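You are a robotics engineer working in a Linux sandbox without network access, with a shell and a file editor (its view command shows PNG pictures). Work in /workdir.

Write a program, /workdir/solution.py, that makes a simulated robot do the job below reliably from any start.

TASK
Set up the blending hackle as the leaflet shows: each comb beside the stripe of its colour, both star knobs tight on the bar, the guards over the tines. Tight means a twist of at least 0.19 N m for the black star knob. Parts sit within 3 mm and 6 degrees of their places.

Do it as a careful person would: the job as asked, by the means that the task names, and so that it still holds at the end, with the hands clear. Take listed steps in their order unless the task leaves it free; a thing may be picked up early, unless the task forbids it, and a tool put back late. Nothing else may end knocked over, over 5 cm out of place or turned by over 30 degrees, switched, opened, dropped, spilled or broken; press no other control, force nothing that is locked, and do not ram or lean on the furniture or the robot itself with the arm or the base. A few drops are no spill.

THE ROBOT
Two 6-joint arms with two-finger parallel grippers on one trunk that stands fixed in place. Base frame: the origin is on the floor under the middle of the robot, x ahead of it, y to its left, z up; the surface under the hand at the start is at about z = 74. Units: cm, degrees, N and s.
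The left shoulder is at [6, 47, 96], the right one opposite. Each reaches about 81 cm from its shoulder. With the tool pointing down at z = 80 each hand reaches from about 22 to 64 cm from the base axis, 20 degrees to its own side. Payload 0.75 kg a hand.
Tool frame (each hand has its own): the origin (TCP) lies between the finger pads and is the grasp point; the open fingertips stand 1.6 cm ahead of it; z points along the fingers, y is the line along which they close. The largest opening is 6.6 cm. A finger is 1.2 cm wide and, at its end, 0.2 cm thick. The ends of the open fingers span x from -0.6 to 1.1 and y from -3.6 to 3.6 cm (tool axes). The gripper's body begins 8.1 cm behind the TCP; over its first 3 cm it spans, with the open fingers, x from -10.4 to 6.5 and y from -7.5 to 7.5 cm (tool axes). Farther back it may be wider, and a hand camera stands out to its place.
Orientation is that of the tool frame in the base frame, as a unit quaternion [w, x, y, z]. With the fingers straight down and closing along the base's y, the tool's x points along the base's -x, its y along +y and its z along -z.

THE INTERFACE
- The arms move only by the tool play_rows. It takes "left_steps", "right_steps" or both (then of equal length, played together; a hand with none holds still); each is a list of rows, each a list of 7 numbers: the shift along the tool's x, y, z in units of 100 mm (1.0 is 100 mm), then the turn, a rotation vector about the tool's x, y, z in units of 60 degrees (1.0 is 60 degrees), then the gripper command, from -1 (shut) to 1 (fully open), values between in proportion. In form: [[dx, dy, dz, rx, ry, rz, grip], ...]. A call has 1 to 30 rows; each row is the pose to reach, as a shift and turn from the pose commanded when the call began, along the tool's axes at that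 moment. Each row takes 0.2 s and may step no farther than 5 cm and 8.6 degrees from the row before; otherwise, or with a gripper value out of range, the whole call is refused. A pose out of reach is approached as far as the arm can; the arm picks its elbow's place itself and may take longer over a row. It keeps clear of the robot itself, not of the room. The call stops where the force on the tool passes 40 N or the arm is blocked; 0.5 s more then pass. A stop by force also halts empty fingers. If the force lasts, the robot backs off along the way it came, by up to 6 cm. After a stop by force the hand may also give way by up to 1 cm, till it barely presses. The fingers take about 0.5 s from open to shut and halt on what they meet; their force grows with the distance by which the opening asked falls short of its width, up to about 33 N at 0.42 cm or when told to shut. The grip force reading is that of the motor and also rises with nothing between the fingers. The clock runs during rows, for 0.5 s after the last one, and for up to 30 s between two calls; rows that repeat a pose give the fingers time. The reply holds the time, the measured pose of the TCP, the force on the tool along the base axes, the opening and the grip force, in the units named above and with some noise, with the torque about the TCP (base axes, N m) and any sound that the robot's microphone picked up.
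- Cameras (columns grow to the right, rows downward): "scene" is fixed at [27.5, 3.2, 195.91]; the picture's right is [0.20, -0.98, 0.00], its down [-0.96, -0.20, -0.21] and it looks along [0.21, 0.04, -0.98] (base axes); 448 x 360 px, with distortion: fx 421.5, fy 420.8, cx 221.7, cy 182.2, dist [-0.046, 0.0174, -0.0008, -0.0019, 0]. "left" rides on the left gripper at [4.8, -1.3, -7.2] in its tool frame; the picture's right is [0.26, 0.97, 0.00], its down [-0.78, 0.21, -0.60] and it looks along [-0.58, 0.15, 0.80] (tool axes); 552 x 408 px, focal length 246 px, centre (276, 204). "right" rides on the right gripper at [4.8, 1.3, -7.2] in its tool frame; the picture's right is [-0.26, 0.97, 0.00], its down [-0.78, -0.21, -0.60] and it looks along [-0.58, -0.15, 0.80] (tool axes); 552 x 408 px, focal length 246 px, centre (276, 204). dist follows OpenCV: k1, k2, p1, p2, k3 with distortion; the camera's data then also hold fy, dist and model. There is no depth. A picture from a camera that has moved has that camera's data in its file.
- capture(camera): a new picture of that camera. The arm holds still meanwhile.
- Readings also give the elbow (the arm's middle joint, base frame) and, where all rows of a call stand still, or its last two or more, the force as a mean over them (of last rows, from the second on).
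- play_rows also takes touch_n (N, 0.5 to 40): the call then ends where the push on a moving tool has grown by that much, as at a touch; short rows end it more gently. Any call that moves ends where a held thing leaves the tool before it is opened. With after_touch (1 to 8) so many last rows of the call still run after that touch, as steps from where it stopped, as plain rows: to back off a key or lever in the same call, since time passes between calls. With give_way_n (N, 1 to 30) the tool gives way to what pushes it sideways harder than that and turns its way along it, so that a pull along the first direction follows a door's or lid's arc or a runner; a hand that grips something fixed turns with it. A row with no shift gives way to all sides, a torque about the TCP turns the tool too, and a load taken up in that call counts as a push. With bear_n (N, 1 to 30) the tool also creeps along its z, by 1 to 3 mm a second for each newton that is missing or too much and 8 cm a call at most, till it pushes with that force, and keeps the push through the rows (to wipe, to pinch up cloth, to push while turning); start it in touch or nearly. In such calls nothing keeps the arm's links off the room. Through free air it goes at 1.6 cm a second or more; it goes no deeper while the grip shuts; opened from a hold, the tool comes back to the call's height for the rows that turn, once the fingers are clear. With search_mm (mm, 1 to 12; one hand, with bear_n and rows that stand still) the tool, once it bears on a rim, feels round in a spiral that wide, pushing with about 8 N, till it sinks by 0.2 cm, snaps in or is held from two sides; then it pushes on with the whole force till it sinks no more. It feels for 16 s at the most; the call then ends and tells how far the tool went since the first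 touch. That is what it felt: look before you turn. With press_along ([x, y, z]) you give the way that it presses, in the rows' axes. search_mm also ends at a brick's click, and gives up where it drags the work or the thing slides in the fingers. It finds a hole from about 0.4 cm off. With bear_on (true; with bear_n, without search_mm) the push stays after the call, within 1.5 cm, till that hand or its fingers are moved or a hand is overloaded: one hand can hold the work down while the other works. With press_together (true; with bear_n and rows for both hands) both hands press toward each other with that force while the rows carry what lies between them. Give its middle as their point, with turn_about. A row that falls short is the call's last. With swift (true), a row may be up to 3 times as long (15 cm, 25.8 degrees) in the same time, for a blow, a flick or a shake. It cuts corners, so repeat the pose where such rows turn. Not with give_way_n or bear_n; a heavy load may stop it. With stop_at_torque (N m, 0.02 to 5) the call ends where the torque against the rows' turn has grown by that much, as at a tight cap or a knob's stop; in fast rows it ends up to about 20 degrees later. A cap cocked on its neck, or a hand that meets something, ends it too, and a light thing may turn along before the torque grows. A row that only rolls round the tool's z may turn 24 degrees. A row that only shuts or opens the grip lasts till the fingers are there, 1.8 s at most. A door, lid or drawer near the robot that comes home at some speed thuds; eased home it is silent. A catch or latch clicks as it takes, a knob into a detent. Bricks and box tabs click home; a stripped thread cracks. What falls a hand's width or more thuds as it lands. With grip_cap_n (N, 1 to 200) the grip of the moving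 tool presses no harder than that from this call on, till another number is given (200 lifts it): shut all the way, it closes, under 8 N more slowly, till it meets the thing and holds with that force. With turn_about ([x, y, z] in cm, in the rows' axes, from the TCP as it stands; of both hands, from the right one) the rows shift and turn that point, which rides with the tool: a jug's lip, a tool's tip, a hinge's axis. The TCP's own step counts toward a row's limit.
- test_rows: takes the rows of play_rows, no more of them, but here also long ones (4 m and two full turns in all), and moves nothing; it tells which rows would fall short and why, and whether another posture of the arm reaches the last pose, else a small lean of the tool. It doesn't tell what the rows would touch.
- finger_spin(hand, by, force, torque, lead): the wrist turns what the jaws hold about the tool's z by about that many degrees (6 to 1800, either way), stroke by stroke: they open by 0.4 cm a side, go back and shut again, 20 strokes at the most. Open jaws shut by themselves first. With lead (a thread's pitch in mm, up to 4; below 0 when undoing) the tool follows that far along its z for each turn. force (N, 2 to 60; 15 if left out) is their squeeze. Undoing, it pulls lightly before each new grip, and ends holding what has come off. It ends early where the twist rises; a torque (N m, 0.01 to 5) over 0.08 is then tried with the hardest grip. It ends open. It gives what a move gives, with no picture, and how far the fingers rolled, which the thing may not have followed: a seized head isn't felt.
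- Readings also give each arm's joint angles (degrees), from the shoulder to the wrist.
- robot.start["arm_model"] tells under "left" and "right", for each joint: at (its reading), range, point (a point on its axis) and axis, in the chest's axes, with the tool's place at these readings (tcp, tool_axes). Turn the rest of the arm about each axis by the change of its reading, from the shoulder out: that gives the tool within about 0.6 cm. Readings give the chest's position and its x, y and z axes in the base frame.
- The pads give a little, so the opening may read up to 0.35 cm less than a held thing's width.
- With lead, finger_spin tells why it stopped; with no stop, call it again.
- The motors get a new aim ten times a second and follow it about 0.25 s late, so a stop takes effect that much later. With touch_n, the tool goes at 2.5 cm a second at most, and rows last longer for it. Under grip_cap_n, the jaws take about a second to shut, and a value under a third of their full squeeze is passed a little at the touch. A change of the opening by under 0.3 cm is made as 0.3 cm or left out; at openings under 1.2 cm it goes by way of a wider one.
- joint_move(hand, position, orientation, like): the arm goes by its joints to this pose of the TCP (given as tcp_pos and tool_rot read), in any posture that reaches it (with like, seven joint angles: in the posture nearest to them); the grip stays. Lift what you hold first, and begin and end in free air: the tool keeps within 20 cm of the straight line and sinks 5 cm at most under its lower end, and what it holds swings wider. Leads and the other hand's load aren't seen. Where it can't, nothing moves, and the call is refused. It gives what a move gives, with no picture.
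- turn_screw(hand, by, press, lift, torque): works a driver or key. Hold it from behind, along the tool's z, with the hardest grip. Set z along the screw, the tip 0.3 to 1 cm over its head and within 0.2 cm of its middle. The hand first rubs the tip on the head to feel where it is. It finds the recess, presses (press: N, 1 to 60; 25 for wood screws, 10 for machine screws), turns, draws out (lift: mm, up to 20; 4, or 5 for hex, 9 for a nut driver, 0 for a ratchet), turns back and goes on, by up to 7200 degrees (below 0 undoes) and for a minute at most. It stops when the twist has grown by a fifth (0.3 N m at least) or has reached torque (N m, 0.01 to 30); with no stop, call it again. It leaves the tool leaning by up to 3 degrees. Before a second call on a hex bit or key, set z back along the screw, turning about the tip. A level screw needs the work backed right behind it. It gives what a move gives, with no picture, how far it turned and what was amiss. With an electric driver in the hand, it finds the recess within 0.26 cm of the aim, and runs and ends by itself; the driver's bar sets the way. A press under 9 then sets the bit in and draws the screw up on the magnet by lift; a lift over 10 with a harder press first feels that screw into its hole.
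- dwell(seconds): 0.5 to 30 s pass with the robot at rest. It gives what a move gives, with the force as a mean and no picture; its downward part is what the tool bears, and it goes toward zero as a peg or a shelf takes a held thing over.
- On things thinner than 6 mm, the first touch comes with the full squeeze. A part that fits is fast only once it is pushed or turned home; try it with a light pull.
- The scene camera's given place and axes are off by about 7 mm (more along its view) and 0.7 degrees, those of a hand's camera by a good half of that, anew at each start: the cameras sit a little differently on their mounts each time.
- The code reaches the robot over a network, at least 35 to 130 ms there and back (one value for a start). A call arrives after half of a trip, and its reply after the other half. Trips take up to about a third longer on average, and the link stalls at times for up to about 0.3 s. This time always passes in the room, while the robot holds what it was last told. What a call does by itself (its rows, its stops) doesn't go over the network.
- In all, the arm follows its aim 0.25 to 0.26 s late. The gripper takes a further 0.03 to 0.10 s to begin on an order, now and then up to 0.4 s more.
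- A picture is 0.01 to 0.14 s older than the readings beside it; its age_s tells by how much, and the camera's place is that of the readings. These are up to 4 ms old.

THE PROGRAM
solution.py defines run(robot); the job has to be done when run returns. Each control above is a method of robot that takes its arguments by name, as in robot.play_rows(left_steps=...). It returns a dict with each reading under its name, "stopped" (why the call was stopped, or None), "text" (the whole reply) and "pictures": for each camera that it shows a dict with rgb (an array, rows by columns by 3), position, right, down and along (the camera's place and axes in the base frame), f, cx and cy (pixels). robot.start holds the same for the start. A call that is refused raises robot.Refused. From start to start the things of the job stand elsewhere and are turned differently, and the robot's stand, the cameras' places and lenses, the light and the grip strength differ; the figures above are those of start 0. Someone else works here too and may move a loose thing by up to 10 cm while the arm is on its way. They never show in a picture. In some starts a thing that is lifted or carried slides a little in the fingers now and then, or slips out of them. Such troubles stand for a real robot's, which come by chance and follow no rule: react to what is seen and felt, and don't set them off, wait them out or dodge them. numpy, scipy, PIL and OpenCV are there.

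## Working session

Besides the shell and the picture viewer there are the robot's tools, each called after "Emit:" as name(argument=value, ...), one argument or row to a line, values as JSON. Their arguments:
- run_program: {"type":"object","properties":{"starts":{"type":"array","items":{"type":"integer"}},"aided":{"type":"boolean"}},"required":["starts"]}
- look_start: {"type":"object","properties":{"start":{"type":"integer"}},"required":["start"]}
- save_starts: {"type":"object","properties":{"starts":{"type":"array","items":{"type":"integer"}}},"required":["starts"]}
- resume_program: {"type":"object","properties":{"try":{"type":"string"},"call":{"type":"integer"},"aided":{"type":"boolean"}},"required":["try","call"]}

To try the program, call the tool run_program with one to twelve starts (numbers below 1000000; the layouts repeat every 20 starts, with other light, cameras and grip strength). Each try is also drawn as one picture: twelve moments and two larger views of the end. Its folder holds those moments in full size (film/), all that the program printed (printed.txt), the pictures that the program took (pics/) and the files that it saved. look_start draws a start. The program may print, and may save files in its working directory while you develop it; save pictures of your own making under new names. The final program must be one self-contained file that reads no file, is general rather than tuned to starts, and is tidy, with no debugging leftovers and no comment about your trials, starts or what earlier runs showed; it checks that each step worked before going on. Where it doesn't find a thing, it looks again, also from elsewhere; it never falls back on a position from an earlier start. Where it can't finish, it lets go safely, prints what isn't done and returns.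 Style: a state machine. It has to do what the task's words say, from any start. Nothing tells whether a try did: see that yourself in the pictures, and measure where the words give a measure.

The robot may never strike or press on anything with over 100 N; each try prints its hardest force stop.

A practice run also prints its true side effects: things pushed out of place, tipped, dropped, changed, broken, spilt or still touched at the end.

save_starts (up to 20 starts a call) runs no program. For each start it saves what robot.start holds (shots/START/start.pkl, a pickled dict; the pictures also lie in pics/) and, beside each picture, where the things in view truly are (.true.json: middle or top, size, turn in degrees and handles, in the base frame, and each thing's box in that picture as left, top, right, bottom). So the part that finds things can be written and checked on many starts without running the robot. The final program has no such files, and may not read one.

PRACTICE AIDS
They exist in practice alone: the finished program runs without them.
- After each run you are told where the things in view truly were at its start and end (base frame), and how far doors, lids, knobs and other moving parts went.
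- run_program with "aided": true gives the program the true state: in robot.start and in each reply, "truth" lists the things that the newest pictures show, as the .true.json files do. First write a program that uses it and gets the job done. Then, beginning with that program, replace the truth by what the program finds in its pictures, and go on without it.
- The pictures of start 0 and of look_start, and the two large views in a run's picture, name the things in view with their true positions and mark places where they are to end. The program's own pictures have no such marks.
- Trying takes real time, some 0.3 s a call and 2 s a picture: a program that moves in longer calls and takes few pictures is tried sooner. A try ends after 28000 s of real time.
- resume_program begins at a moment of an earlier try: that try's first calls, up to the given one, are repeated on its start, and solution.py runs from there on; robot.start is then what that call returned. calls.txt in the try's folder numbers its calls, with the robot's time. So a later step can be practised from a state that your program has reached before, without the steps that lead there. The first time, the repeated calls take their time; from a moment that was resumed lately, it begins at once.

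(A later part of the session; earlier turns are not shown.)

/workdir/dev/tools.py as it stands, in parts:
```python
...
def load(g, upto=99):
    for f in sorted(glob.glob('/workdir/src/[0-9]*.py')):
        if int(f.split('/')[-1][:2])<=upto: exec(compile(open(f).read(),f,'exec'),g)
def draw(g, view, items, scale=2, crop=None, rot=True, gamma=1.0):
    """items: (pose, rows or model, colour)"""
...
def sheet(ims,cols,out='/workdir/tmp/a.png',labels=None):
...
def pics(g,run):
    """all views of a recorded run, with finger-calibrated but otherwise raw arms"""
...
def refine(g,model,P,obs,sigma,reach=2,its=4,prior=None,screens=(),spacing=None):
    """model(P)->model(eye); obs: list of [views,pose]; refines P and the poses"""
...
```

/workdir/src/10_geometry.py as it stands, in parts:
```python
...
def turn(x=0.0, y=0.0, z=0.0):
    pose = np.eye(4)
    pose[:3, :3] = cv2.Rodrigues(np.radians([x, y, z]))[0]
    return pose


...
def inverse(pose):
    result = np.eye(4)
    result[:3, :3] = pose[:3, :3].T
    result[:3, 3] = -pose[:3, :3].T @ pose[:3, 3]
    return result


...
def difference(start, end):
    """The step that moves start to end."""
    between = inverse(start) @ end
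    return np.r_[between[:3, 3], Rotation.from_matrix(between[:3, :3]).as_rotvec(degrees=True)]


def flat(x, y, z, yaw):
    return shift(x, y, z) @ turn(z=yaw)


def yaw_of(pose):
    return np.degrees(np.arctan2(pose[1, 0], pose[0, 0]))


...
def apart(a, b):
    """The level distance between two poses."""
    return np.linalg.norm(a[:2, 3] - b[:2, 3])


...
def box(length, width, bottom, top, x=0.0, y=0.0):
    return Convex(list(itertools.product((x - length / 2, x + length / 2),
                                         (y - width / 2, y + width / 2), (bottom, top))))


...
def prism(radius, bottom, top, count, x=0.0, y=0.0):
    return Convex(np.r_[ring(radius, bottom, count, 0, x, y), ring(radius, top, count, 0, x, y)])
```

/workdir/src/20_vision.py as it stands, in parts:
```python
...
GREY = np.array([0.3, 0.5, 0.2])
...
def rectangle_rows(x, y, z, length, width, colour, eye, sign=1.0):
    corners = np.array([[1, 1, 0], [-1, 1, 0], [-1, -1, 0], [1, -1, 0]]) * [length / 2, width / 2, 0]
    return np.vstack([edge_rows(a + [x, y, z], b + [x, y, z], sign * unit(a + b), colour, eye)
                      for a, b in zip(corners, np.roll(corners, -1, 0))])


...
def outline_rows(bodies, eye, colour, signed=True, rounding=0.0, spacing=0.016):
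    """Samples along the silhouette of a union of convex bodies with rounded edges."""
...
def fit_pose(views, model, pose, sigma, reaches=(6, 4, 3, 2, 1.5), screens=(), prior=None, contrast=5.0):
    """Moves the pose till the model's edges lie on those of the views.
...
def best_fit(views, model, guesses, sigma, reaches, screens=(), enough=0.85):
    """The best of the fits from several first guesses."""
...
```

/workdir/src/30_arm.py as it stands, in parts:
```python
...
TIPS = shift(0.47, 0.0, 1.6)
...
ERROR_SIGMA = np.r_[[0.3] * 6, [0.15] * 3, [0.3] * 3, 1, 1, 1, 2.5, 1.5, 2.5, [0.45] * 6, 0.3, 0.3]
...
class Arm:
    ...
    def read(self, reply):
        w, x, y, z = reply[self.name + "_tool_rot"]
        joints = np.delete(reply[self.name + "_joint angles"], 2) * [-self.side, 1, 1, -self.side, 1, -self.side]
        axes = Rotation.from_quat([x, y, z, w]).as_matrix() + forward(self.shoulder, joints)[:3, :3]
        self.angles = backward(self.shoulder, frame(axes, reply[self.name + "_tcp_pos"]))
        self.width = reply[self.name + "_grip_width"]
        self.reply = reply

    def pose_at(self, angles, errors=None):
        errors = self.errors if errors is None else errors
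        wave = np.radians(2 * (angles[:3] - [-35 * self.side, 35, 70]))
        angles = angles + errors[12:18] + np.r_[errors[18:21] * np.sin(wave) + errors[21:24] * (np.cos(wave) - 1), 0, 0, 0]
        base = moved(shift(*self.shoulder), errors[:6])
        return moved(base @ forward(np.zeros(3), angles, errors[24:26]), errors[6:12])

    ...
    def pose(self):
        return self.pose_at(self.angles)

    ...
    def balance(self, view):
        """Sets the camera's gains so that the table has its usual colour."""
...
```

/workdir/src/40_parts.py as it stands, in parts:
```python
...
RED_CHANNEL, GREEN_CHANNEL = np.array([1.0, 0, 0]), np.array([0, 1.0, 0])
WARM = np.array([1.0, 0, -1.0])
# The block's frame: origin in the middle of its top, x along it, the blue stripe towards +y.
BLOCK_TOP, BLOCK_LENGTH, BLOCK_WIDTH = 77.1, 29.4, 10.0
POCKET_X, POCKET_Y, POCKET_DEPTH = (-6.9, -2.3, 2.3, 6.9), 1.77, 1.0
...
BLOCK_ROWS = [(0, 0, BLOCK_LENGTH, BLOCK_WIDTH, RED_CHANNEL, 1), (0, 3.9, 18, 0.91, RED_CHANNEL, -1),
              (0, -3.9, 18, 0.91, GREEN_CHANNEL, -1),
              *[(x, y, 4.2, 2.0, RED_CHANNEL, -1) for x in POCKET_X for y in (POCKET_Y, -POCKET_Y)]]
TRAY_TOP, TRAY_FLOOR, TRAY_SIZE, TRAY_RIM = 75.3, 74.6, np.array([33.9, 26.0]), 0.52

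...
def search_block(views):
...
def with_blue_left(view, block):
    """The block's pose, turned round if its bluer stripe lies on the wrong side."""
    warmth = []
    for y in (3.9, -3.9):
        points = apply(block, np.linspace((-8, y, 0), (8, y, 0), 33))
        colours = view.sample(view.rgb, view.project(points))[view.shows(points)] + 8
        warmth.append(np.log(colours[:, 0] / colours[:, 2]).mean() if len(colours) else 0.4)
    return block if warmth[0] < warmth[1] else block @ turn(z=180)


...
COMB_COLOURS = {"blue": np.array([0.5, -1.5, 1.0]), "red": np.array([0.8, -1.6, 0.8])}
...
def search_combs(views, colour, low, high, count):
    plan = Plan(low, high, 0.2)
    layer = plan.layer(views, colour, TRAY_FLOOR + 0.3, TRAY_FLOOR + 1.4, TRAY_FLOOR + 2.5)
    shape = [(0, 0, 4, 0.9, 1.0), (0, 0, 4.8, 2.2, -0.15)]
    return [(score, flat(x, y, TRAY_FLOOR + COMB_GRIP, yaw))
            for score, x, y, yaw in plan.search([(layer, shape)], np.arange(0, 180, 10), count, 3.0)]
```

Emit:
run_program(
  starts=[4],
)

```text
start 4: the program ran to its end; ended at 142 s after 98 calls; force stops 0; side effects: none; picture: runs/014_start4/film.png
truly, at the start (base frame, cm): hackle block middle [51.9, 5.6, 76.8], turned -14.0 degrees; fine blue comb middle [55.2, 42.9, 79.2], turned -180.0 degrees; fine blue comb middle [50.8, 35.3, 79.2], turned -119.0 degrees; fine blue comb middle [32.5, 29.4, 79.2], turned 96.0 degrees; fine blue comb middle [60.4, 24.7, 79.2], turned -18.0 degrees; coarse red comb middle [59.1, 29.9, 79.2], turned -44.0 degrees; coarse red comb middle [40.7, 40.0, 79.2], turned -163.0 degrees; coarse red comb middle [41.6, 24.5, 79.2], turned 84.0 degrees; coarse red comb middle [35.0, 35.3, 79.2], turned 89.0 degrees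; clamp bar middle [52.6, -23.1, 75.9], turned 11.0 degrees; tine guard middle [49.2, -31.1, 76.6], turned -6.0 degrees; tine guard middle [43.5, -35.9, 76.5], turned 178.0 degrees; black star knob middle [34.4, -47.6, 75.3], turned -178.0 degrees; black star knob middle [45.5, -42.7, 75.5], turned -156.0 degrees; hackle comb tray middle [46.7, 32.0, 74.6], turned -93.0 degrees; hackle bar tray middle [48.9, -33.6, 74.6], turned -96.0 degrees
truly, at the end (base frame, cm): hackle block middle [51.9, 5.6, 76.8], turned -14.0 degrees; fine blue comb middle [45.8, 8.8, 81.0], turned 166.0 degrees; fine blue comb middle [50.2, 7.8, 81.0], turned 166.0 degrees; fine blue comb middle [55.3, 6.1, 82.2], turned 166.0 degrees; fine blue comb middle [60.4, 24.7, 79.2], turned -18.0 degrees; coarse red comb middle [59.1, 29.9, 79.2], turned -44.0 degrees; coarse red comb middle [41.5, 6.3, 82.2], turned 149.0 degrees; coarse red comb middle [41.6, 24.5, 79.2], turned 84.0 degrees; coarse red comb middle [47.1, 5.5, 79.6], turned 166.0 degrees; clamp bar middle [52.6, -23.1, 75.9], turned 11.0 degrees; tine guard middle [49.2, -31.1, 76.6], turned -6.0 degrees; tine guard middle [43.5, -35.9, 76.5], turned 178.0 degrees; black star knob middle [34.4, -47.6, 75.3], turned -178.0 degrees; black star knob middle [45.5, -42.7, 75.5], turned -156.0 degrees; hackle comb tray middle [46.7, 32.0, 74.6], turned -93.0 degrees; hackle bar tray middle [48.9, -33.6, 74.6], turned -96.0 degrees
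```

```bash
cd /workdir; for s in 4; do sed -n '/#6 /,$p' runs/014_start$s/log.txt | grep -v 'moved' | sed 's/dq \[[^]]*\]//; s/F \[[^]]*\]//' | cut -c1-150 | head -90; done
```

```text
  #6 view l V2
block [52.41  5.48 77.  ] -12.2 tilt 1.9 share 0.99 n 356 surprise 8.2 resid [-0.01  0.01 -0.1   1.55 -1.08  0.1 ]
blue 0.79 [32.41 29.47 81.5 ] 97 share 0.86 51
blue 0.76 [50.57 35.55 81.23] 64 share 0.85 53
blue 0.52 [60.66 25.14 81.27] 162 share 0.86 38
blue 0.51 [54.85 43.39 81.29] 2 share 0.76 48
blue 0.13 [65.58 21.41 81.3 ] 160 share 0.00 0
red 0.71 [34.79 35.34 81.39] 90 share 0.94 64
red 0.68 [59.   30.42 81.29] 137 share 0.81 38
red 0.67 [41.66 24.66 81.4 ] 86 share 0.92 56
red 0.50 [40.39 40.14 81.4 ] 17 share 0.89 67
red 0.13 [65.49 21.09 81.31] 165 share 0.07 1
===== blue -2.3 1
  #7 t14 l rows 12 tip [32.44 29.46 85.69] miss [ 0.03 -0.02  0.19]  w 3.5  
  #8 view l V3
comb [-0.27 -0.23 -0.03 -0.88  0.15  0.79] share 0.79 56
  #9 t16 l rows 6 tip [32.14 29.65 81.59] miss [-0.01 -0.06  0.11]  w 1.79  
  #10 grip l (0, 3) {} -> 0.17 21.0
  #11 t19 l rows 7 tip [31.92 29.8  93.23] miss [-0.23  0.08 -0.24]  w 0.17  
  #12 view l V4
held [-0.11  0.02 -0.15 -0.09 -0.49  0.23] foot [-0.05  0.01 -6.85] share 0.66 60
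  #13 t23 l rows 14 tip [55.15  6.76 94.81] miss [ 0.01  0.1  -0.13]  w 0.17  
  #14 t25 l rows 8 tip [55.19  7.04 85.35] miss [ 0.1  -0.2   0.21]  w 0.17  
  #15 view l V5
held [-0.15  0.08  0.1   0.14  1.54 -0.16] foot [-0.32  0.09 -6.6 ] share 0.81 75
block [52.12  5.59 77.12] -13.0 tilt 1.7 share 0.90 n 292 surprise 6.8 resid [-0.02  0.02  0.02 -1.52 -0.77 -0.2 ]
comb in slot [ 0.28 -0.33  1.95 -4.52 -0.56 -0.07]
  #16 t27 l rows 7 tip [55.09  7.5  84.6 ] miss [0.29 0.08 1.01]  w 0.17  push [ 4.43 -3.95 -6.06]
  #17 view l V6
held [-0.18  0.08  0.13 -1.03  3.58 -0.55] foot [-0.6  -0.04 -6.55] share 0.76 73
block [52.01  5.67 77.09] -13.1 tilt 1.3 share 0.90 n 284 surprise 2.6 resid [-0.01  0.01 -0.01 -1.15 -0.68 -0.12]
comb in slot [ 0.38 -0.34  1.99 -8.73 -2.5  -0.59]
  #18 t29 l rows 5 tip [54.75  7.98 84.49] miss [ 0.37 -0.1   0.97]  w 0.17  push [-0.05 -0.16 -3.86]
  #19 view l V7
held [-0.19  0.06  0.17 -2.13  3.6  -0.26] foot [-0.61 -0.19 -6.52] share 0.77 74
block [51.94  5.71 77.07] -13.2 tilt 1.0 share 0.87 n 283 surprise 1.5 resid [ 0.01 -0.01 -0.03 -0.82 -0.6  -0.1 ]
comb in slot [  0.06  -0.16   2.   -10.58  -2.93  -0.12]
  #20 t32 l rows 14 tip [55.29  6.38 84.59] miss [ 0.43 -0.46  2.03]  w 0.17  push [  4.54  -3.47 -11.52]
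  #21 view l V8
held [-0.17  0.1   0.2   1.39  5.7  -0.21] foot [-0.83  0.26 -6.46] share 0.82 80
block [51.92  5.82 77.09] -13.3 tilt 1.1 share 0.90 n 276 surprise 1.6 resid [ 0.01  0.04 -0.01 -1.06 -0.29 -0.13]
comb in slot [ 0.43 -0.45  1.99  0.04  1.95  0.13]
  #22 grip l (1.5, 3) {} -> 1.46 0.1
  #23 t36 l rows 6 tip [55.13  6.56 92.18] miss [-0.17  0.07 -0.44]  w 1.46  
  #24 grip l (4,) {} -> 3.98 0.0
  #25 view l V9
===== blue 2.3 0
  #26 t42 l rows 16 tip [50.76 35.51 85.58] miss [ 0.2  -0.03  0.36]  w 3.47  
  #27 view l V10
comb [ 0.09  0.47 -0.01 -0.52 -0.08 -1.41] share 0.67 45
  #28 t44 l rows 6 tip [50.19 35.69 81.27] miss [ 0.   -0.14  0.05]  w 1.76  
  #29 grip l (0, 3) {} -> 0.14 20.9
  #30 t47 l rows 7 tip [50.07 35.9  93.  ] miss [-0.12  0.06 -0.22]  w 0.14  
  #31 view l V11
held [ 0.1   0.04  0.05 -0.54 -0.11  0.07] foot [ 0.11 -0.03 -6.65] share 0.65 46
  #32 t50 l rows 14 tip [49.92  8.03 94.74] miss [-0.05  0.01 -0.01]  w 0.14  
  #33 t52 l rows 8 tip [50.02  7.91 84.85] miss [ 0.05 -0.11  0.1 ]  w 0.14  
  #34 view l V12
held [ 0.1   0.08  0.26 -1.04  0.75 -0.2 ] foot [ 0.02 -0.04 -6.44] share 0.78 57
block [51.94  5.88 77.09] -13.2 tilt 0.7 share 0.92 n 292 surprise 0.6 resid [ 0.02  0.05 -0.01 -0.64  0.13 -0.08]
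comb in slot [ 0.02 -0.21  2.34 -0.02  0.16 -0.6 ]
  #35 t54 l rows 4 tip [49.87  8.   84.25] miss [-0.16 -0.15  0.53]  w 0.14  
  #36 view l V13
held [ 0.11  0.14  0.39 -1.24  1.18 -0.03] foot [-0.03 -0.   -6.31] share 0.82 59
block [51.93  5.9  77.12] -13.2 tilt 0.8 share 0.91 n 287 surprise 0.6 resid [ 0.    0.04  0.02 -0.73  0.21  0.01]
comb in slot [-0.15 -0.17  1.83 -0.21  0.34 -0.35]
  #37 t56 l rows 6 tip [49.96  7.98 83.14] miss [-0.06 -0.15  0.77]  w 0.14  push [ 3.24 -2.62 -4.83]
  #38 view l V14
held [ 0.1   0.12  0.43 -0.21  1.32 -0.39] foot [-0.05  0.1  -6.27] share 0.74 53
block [51.96  5.95 77.13] -13.1 tilt 0.8 share 0.87 n 283 surprise 1.0 resid [ 0.03  0.05  0.03 -0.79  0.1   0.03]
comb in slot [-0.06 -0.08  0.75  0.9   0.22 -0.57]
  #39 grip l (1.5, 3) {} -> 1.46 0.0
  #40 t59 l rows 6 tip [50.23  8.45 89.5 ] miss [ 0.21  0.07 -0.16]  w 1.46  
  #41 grip l (4,) {} -> 3.95 0.0
  #42 view l V15
===== blue 6.9 1
  #43 t64 l rows 16 tip [54.92 43.69 85.05] miss [ 0.06  0.31 -0.23]  w 3.44  
  #44 view l V16
comb [-0.15  0.3   0.03 -0.97  0.29 -0.43] share 0.66 45
  #45 t66 l rows 5 tip [54.76 43.66 81.26] miss [ 0.06 -0.02 -0.06]  w 1.85  
  #46 grip l (0, 3) {} -> 0.14 21.0
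  #47 t69 l rows 7 tip [54.58 43.74 92.94] miss [-0.11  0.06 -0.38]  w 0.14  
  #48 view l V17
held [-0.07  0.07  0.09 -0.64  0.45  0.02] foot [-0.13 -0.   -6.61] share 0.77 58
  #49 t73 l rows 14 tip [45.71  9.04 94.64] miss [ 0.05 -0.08 -0.07]  w 0.14  
  #50 t75 l rows 8 tip [45.66  9.5  85.12] miss [ 0.05 -0.16  0.21]  w 0.14  
  #51 view l V18
held [-0.07  0.09  0.29 -1.1   0.84 -0.38] foot [-0.17 -0.04 -6.41] share 0.68 52
block [51.94  5.9  77.13] -13.2 tilt 0.6 share 0.92 n 248 surprise 0.2 resid [ 0.02 -0.    0.03  0.45 -0.35 -0.01]
comb in slot [ 0.32 -0.4   2.65 -7.71 -3.49 -0.24]
```

```bash
cd /workdir; cat >> dev/tools.py <<'E'
def show(g,run,ns,cols=3,crop=(290,150,270,270),scale=2,gamma=.8):
    arms,V=pics(g,run); V={v.n:v for v in V if v.n}
    sheet([draw(g,V[n],[],scale=scale,crop=crop,gamma=gamma) for n in ns],cols,labels=ns)
E
cat > dev/show.py <<'E'
import sys; sys.path.insert(0,'/workdir/dev')
from tools import *; load(globals())
show(globals(),sys.argv[1],[int(x) for x in sys.argv[2].split(',')],**eval('dict(%s)'%(sys.argv[3] if len(sys.argv)>3 else '')))
E
python dev/show.py 014_start4 12,15,17,21,25,34,36,38,42;  sed -n '/#51 /,$p' runs/014_start4/log.txt | grep 'in slot\|====\|held\|grip l (0' | cut -c1-130
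```

```text
held [-0.07  0.09  0.29 -1.1   0.84 -0.38] foot [-0.17 -0.04 -6.41] share 0.68 52
comb in slot [ 0.32 -0.4   2.65 -7.71 -3.49 -0.24]
held [-0.11  0.17  0.42 -1.33  4.7   0.06] foot [-0.65  0.02 -6.26] share 0.72 60
comb in slot [ 0.27 -0.38  1.98 -7.59 -1.08  0.04]
held [-0.11  0.19  0.42 -3.15  4.77  0.68] foot [-0.67 -0.18 -6.25] share 0.73 61
comb in slot [-0.2  -0.14  1.94 -9.81 -1.23  0.7 ]
held [-0.09  0.2   0.44 -1.82  2.33  0.22] foot [-0.36 -0.02 -6.25] share 0.67 53
comb in slot [-0.06 -0.07  0.76 -1.43  0.65  0.49]
===== red 2.3 1
  #65 grip l (0, 3) {} -> 0.2 21.2
held [-0.05 -0.   -0.06 -0.06 -0.41  0.49] foot [-0.   -0.01 -6.76] share 0.76 63
held [-0.07  0.09  0.05 -1.25 -0.01  0.41] foot [-0.07 -0.05 -6.64] share 0.77 64
comb in slot [ 0.26  0.05  2.3   5.01 -4.12  0.3 ]
held [-0.09  0.16  0.16 -0.66  0.52  0.14] foot [-0.15  0.08 -6.54] share 0.64 54
comb in slot [ 0.31  0.05  1.94  7.24 -3.97 -0.35]
held [-0.07  0.15  0.09 -0.74  0.54  0.14] foot [-0.14  0.06 -6.61] share 0.68 57
comb in slot [ 0.13 -0.03  1.86  7.29 -4.02 -0.25]
held [-0.07  0.12  0.04 -0.21  0.72 -0.33] foot [-0.15  0.09 -6.66] share 0.84 70
comb in slot [ 0.46 -0.21  1.84  0.22 -0.67 -0.84]
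===== red 6.9 0
  #84 grip l (0, 3) {} -> 0.2 21.5
held [-0.07  0.1  -0.02 -1.03 -0.18 -0.16] foot [-0.05 -0.02 -6.72] share 0.78 59
held [-0.07  0.11 -0.03  2.66  0.23 -3.36] foot [-0.09  0.42 -6.72] share 0.18 13
comb in slot [-0.01  0.31  1.98  3.17  0.09 -3.17]
held [-0.07  0.12 -0.03  3.31 -0.19 -1.25] foot [-0.04  0.5  -6.72] share 0.15 9
comb in slot [ 0.14  0.17  1.28  0.71 -0.58  1.96]
held [-0.03  0.1  -0.02  2.29 -4.45 -4.14] foot [ 0.5   0.35 -6.7 ] share 0.09 6
comb in slot [ 1.3   0.19  0.97 -1.26 -5.53  0.08]
```

View /workdir/tmp/a.png

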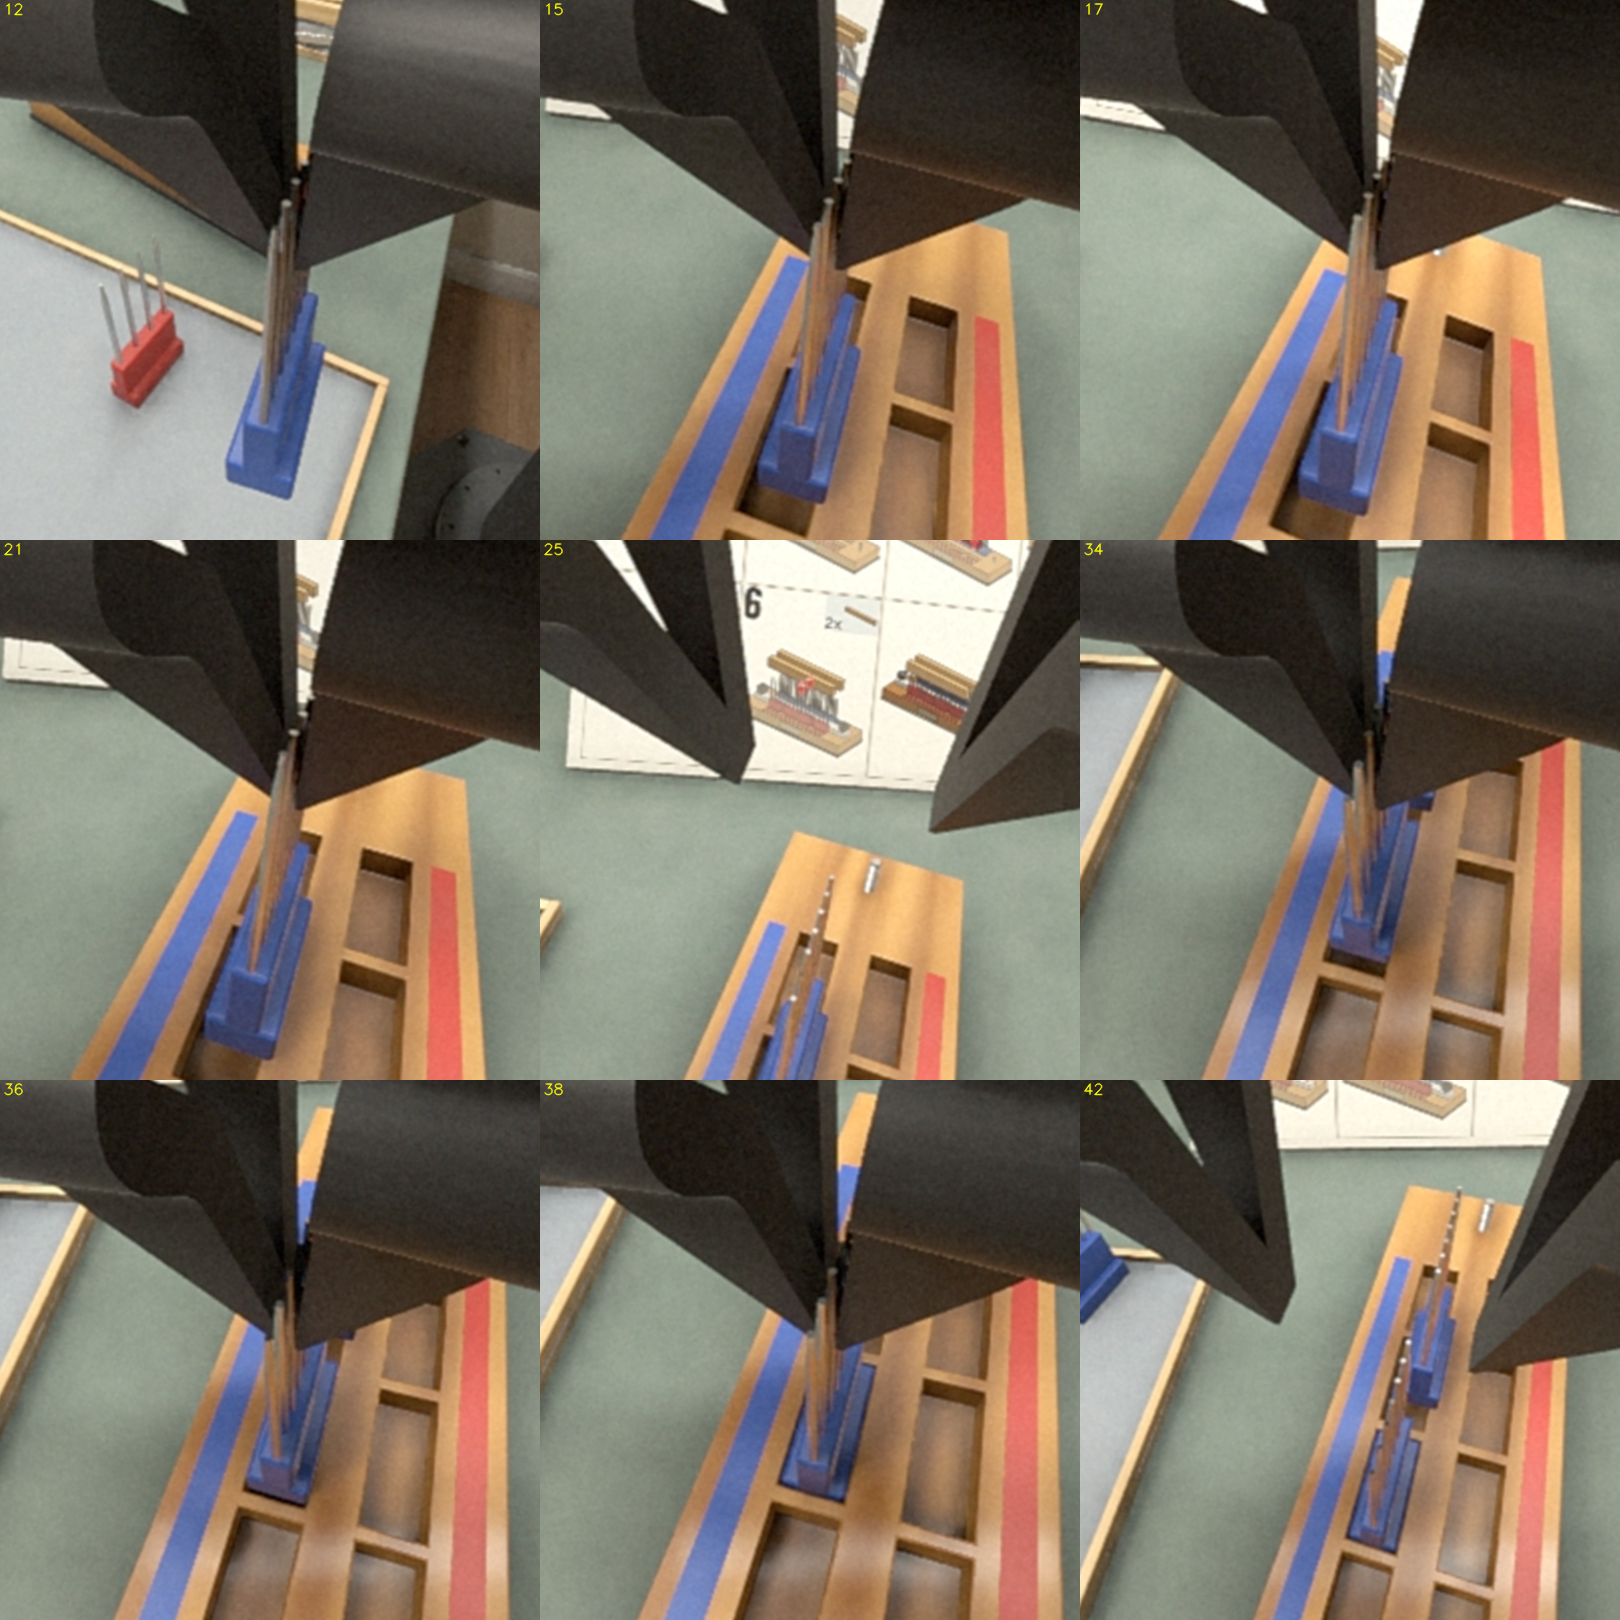

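```bash
cd /workdir; cat > tmp/scale.py <<'E'
import sys; sys.path.insert(0,'dev')
from tools import *; load(globals())
from scipy.optimize import least_squares
for run,last in (('014_start4',60),('010_start0',17),('010_start4',17),('013_start0',9),('013_start4',9)):
    arms,V=pics(globals(),run); V=[v for v in V if 0<v.n<=last]; a=V[0].arm; a.balance(V[0]); B=None; O=[]
    for v in V[1:]:
        v.rgb=v.rgb*a.gains.astype('f4')
        if run[:3]=='014' and v.n in(8,12,27,31,44,48): continue
        G=search_block([v]) if B is None else [B]
        f=best_fit([v],block_model,G,[3,3,1.5,4,4,8],(20,14,10,8,6,4,3,2,1.5))
        if f.share<.65: continue
        B=f.pose; O.append((v,inverse(v.pose)@f.pose,np.linalg.cholesky(np.linalg.inv(4*f.covariance+np.diag([.05,.05,.05,.8,.8,.3])**2)).T))
    def res(p):
        r=[p[5:]/ERROR_SIGMA]
        for v,seen,W in O:
            S=seen.copy(); S[:3,3]*=p[4]
            r.append(W@difference(flat(*p[:4]),a.pose_at(v.angles,p[5:])@a.mount@S))
        return np.concatenate(r)
    s=least_squares(res,np.r_[B[:3,3],yaw_of(B),1,np.zeros(26)]); sd=np.sqrt(np.diag(np.linalg.inv(s.jac.T@s.jac)))
    print(run,len(O),s.x[:4],'scale %.3f +- %.3f'%(s.x[4],sd[4]),'cost',s.cost)
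E
python tmp/scale.py; python dev/show.py 010_start0 12,16,39 "crop=(270,180,400,400),scale=2,cols=2"
```

```text
014_start4 15 [ 51.93   5.92  77.06 -13.22] scale 0.981 +- 0.009 cost 13.586042199276324
010_start0 1 [  80.51 -129.69  -19.08   -9.03] scale 3.387 +- nan cost 4.901624045644881
010_start4 5 [ 51.66   6.2   77.68 -12.39] scale 0.974 +- 0.013 cost 7.817146981581811
013_start0 3 [54.76 -0.5  77.31 -5.99] scale 0.980 +- 0.012 cost 7.06421476758635
013_start4 3 [ 51.46   6.06  77.51 -13.57] scale 0.991 +- 0.011 cost 1.8747495340057752/workdir/tmp/scale.py:19: RuntimeWarning: invalid value encountered in sqrt
  s=least_squares(res,np.r_[B[:3,3],yaw_of(B),1,np.zeros(26)]); sd=np.sqrt(np.diag(np.linalg.inv(s.jac.T@s.jac)))
```

```bash
cd /workdir; cat > tmp/bdim.py <<'E'
import sys; sys.path.insert(0,'dev')
from tools import *; load(globals())
obs=[]
for run,ns in (('010_start4',(4,6,8,12,16)),('013_start0',(4,6,8,31)),('013_start4',(4,6,8,33)),('012_start4',(8,20,22,32))):
    arms,V=pics(globals(),run); V=[v for v in V if v.n in ns]; a=V[0].arm; a.balance(V[0])
    for v in V:
        if v is not V[0]: v.rgb=v.rgb*a.gains.astype('f4')
        f=best_fit([v],block_model,search_block([v]),[3,3,1.5,4,4,8],(20,14,10,8,6,4,3,2,1.5))
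        if f.share>.75: obs.append([[v],fit_pose([v],block_model,with_blue_left(v,f.pose),[1,1,1,2,2,2]).pose])
print(len(obs))
def top(P):
    L,W,p,pl,pw,ry,sy,sl,sw=P[:9]
    R=[(0,0,L,W,RED_CHANNEL,1),(0,sy,sl,sw,RED_CHANNEL,-1),(0,-sy,sl,sw,GREEN_CHANNEL,-1)]+[(x*p,y,pl,pw,RED_CHANNEL,-1) for x in(-1.5,-.5,.5,1.5) for y in(ry,-ry)]
    return lambda eye: np.vstack([rectangle_rows(x,y,0,l,w,c,eye,s,) for x,y,l,w,c,s in R])
P=refine(globals(),top,[29.4,10,4.6,4.2,2,1.77,3.9,18,.91],obs,[2,2,2,4,4,4],prior=[.3,.3,.001,.3,.3,.3,.3,.3,.3],reach=3)
def pad(Q):
    def m(eye):
        r=outline_rows([box(Q[0],Q[1],-Q[2],-Q[2]+.3)],eye,-GREY)
        r=r[r[:,2]<-Q[2]+.01]
        st=[prism(Q[5],0,Q[4],12,k*Q[3]) for k in(1,-1)]
        return np.vstack([top(P)(eye),r,*[outline_rows([b],eye,-WARM,spacing=.008) for b in st]])
    return m
Q=refine(globals(),pad,[29.9,10.5,3.6,12.3,2.2,.3],obs,[2,2,2,4,4,4],prior=[.5,.5,.5,.3,.5,.1],reach=4,its=5)
Q=refine(globals(),pad,Q,obs,[2,2,2,4,4,4],prior=[.5,.5,.5,.3,.5,.1],reach=2,its=3)
sheet([draw(globals(),o[0][0],[(o[1],pad(Q),(0,255,0))],scale=3,crop=(280,150,270,270)) for o in (obs[3],obs[4],obs[8],obs[-1])],2)
E
python tmp/bdim.py
```

```text
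16
[29.581, 9.826, 4.6, 4.188, 1.959, 1.742, 3.846, 17.93, 0.9] +- [0.019, 0.01, 0.001, 0.006, 0.003, 0.002, 0.004, 0.016, 0.003] share [0.97 0.99 1.  ] med 0.115
[30.013, 10.213, 3.162, 12.444, 1.868, 0.302] +- [0.012, 0.05, 0.042, 0.004, 0.016, 0.002] share [0.95 0.98 0.98] med 0.125
[30.013, 10.215, 3.16, 12.445, 1.88, 0.304] +- [0.012, 0.051, 0.043, 0.004, 0.019, 0.002] share [0.95 0.98 0.99] med 0.122
```

View /workdir/tmp/a.png

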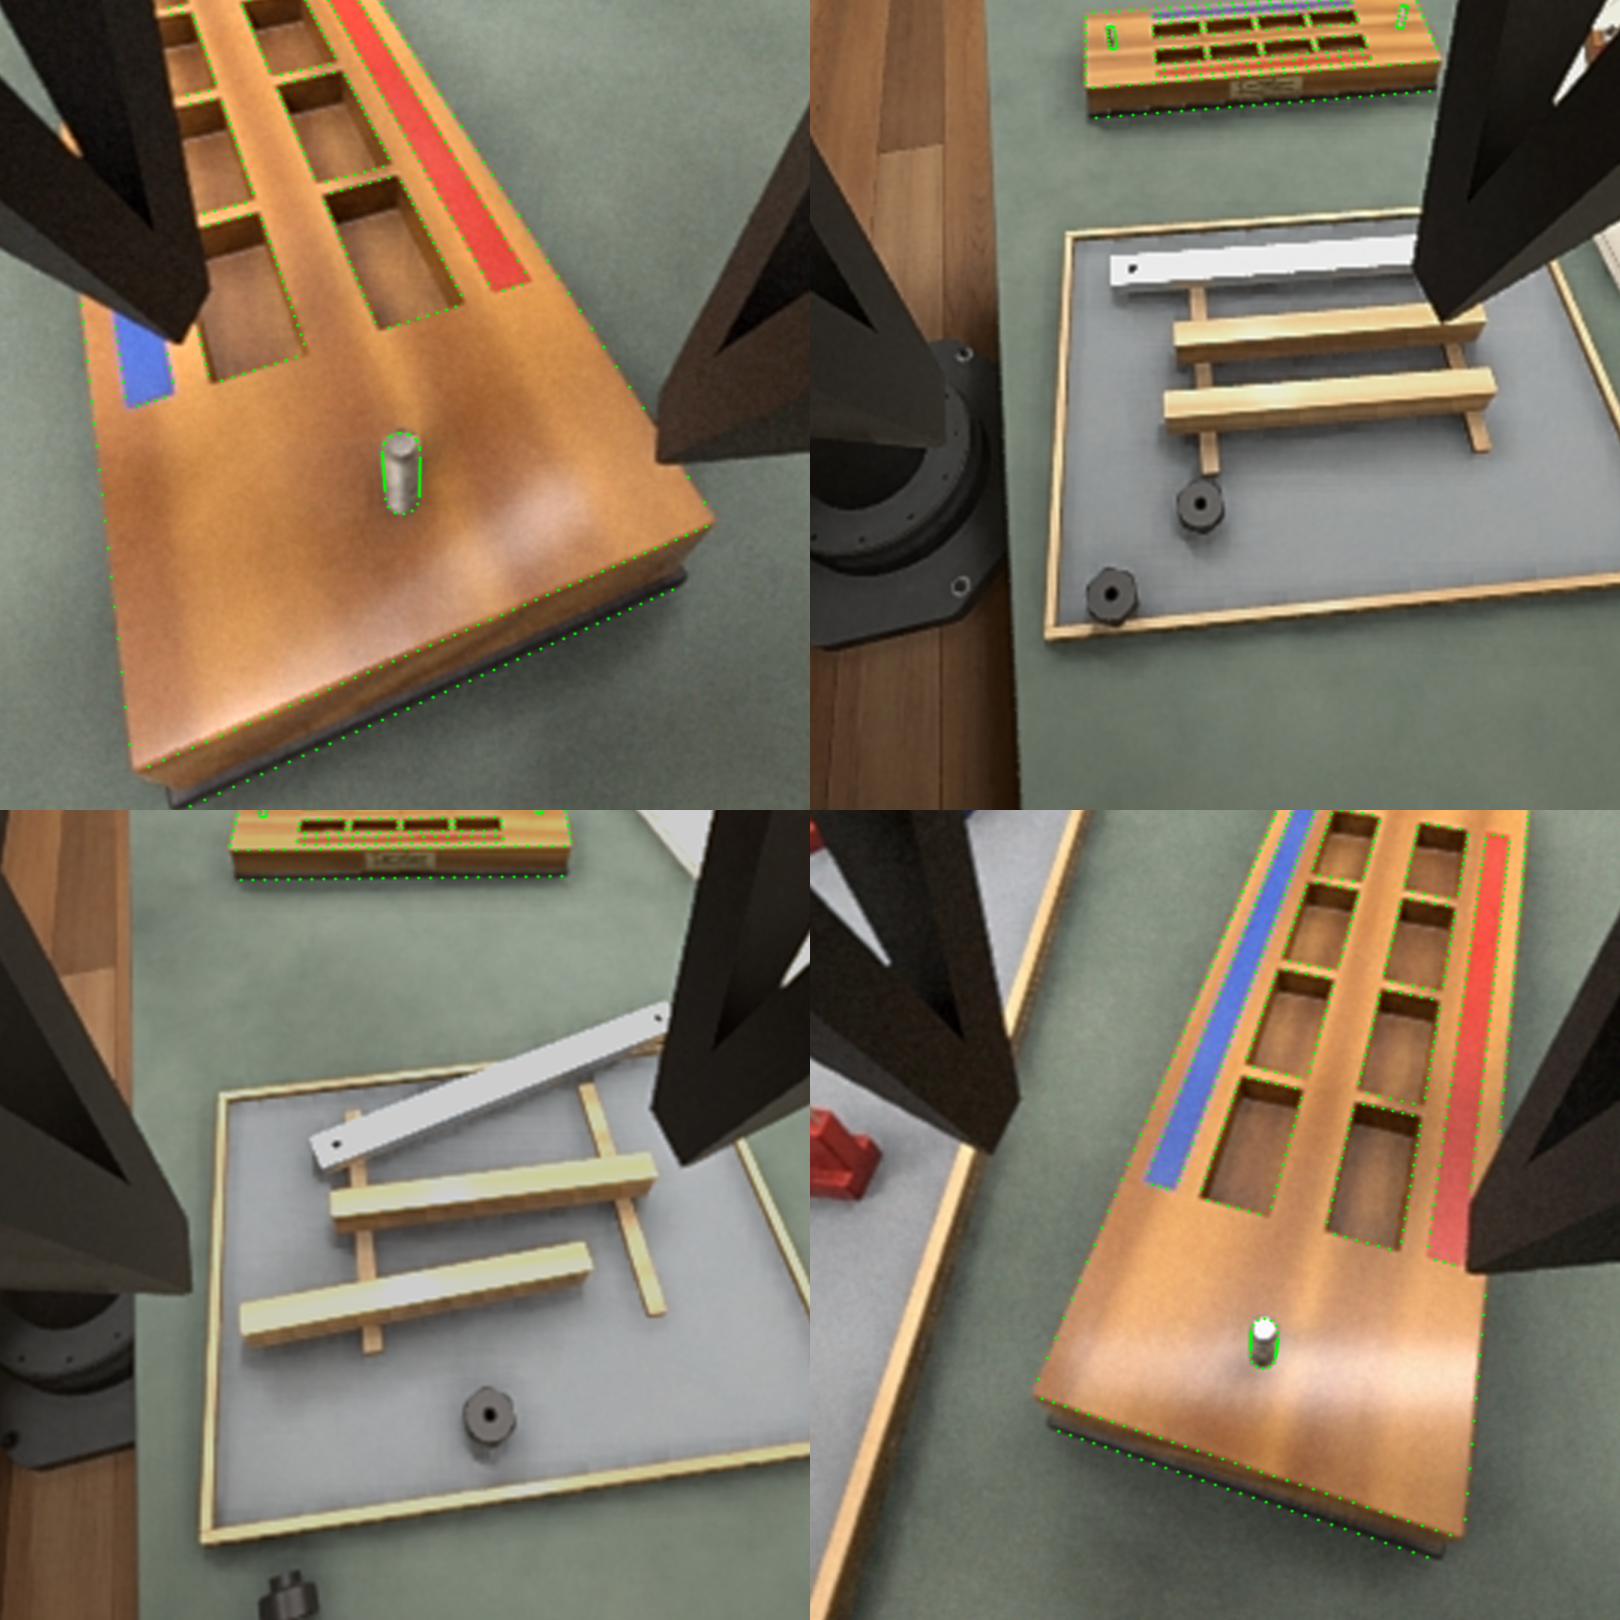

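```bash
cd /workdir
python - <<'E'
s=open('src/40_parts.py').read()
a=s.index('BLOCK_TOP, BLOCK_LENGTH'); b=s.index('TRAY_TOP, TRAY_FLOOR')
s=s[:a]+'''BLOCK_TOP, BLOCK_LENGTH, BLOCK_WIDTH = 77.6, 29.0, 9.6
POCKET_X, POCKET_Y, POCKET_DEPTH = (-6.75, -2.25, 2.25, 6.75), 1.7, 1.2
STUD_X, STUD_TOP, STRIPE_Y = 12.2, 2.1, 3.76
BLOCK_ROWS = [(0, 0, BLOCK_LENGTH, BLOCK_WIDTH, RED_CHANNEL, 1), (0, STRIPE_Y, 17.56, 0.88, RED_CHANNEL, -1),
              (0, -STRIPE_Y, 17.56, 0.88, GREEN_CHANNEL, -1),
              *[(x, y, 4.1, 1.91, RED_CHANNEL, -1) for x in POCKET_X for y in (POCKET_Y, -POCKET_Y)]]
'''+s[b:]
s=s.replace('-3.9, 18','-STRIPE_Y, 18').replace('3.9, 18','STRIPE_Y, 18').replace('(3.9, -3.9)','(STRIPE_Y, -STRIPE_Y)')
open('src/40_parts.py','w').write(s)
E
cat > tmp/cdim.py <<'E'
import sys; sys.path.insert(0,'dev')
from tools import *; load(globals())
arms,V=pics(globals(),'014_start4'); a=V[2].arm; a.balance(V[2])
for v in V[3:]: v.rgb=v.rgb*a.gains.astype('f4')
N={v.n:v for v in V if v.n}
def cm(P,c):
    L,W,h1,t,h2,r,Ls=P
    B=[box(L-2*r,W-2*r,r-6.7,h1-r-6.7),box(Ls-2*r,t-2*r,h1-r-.01-6.7,h2-r-6.7)]
    def m(eye):
        rows=outline_rows(B,eye,COMB_COLOURS[c],rounding=r,spacing=.008)
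        return rows
    return m
P0=[4,1.8,1.1,.9,2.95,.08,4]
obs=[]; cols=[]
for n,c,held in ((8,'blue',0),(12,'blue',1),(27,'blue',0),(31,'blue',1),(44,'blue',0),(48,'blue',1),(63,'red',0),(67,'red',1),(82,'red',0),(86,'red',1)):
    v=N[n]; T=v.pose@inverse(a.mount)@TIPS; g=flat(*T[:2,3],T[2,3]-(0 if held else 4),yaw_of(T))
    f=fit_pose([v],cm(P0,c),g,[1,1,.5,3,3,10],(14,10,6,4,3,2,1.5)); obs.append([[v],f.pose]); cols.append(c)
    for cc in ('blue','red'):
        for sc,g in search_combs([v],cc,(20,8),(75,52),3):
            f=best_fit([v],cm(P0,cc),[g,g@turn(z=25),g@turn(z=-25)],[1,1,.5,2,2,25],(8,6,4,3,2,1.5))
            if f.share>.7 and f.count>40 and not held and apart(f.pose,T)>2: obs.append([[v],f.pose]); cols.append(cc)
for c in('blue','red'):
    O=[o for o,k in zip(obs,cols) if k==c]; print(len(O))
    P=refine(globals(),lambda P:cm(P,c),P0,O,[1,1,1,3,3,25],prior=[.01,.01,.3,.3,.3,.1,.1])
idx=[i for i,o in enumerate(obs)][:40]
sel=[i for i in idx if obs[i][0][0].n in (12,31,67,86)]+[0,len(obs)-2]
sheet([draw(globals(),obs[i][0][0],[(obs[i][1],cm(P,cols[i]),(0,255,0))],scale=5,crop=110,gamma=.7) for i in sel],3)
E
python tmp/cdim.py
```

```text
8
[3.999, 1.801, 1.284, 0.877, 3.372, 0.236, 3.996] +- [0.01, 0.008, 0.062, 0.025, 0.077, 0.042, 0.054] share [0.66 0.68 0.75] med 0.199
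9
[3.999, 1.798, 1.262, 0.897, 3.301, 0.175, 4.04] +- [0.01, 0.008, 0.048, 0.018, 0.063, 0.041, 0.033] share [0.7  0.79 0.82] med 0.182
```

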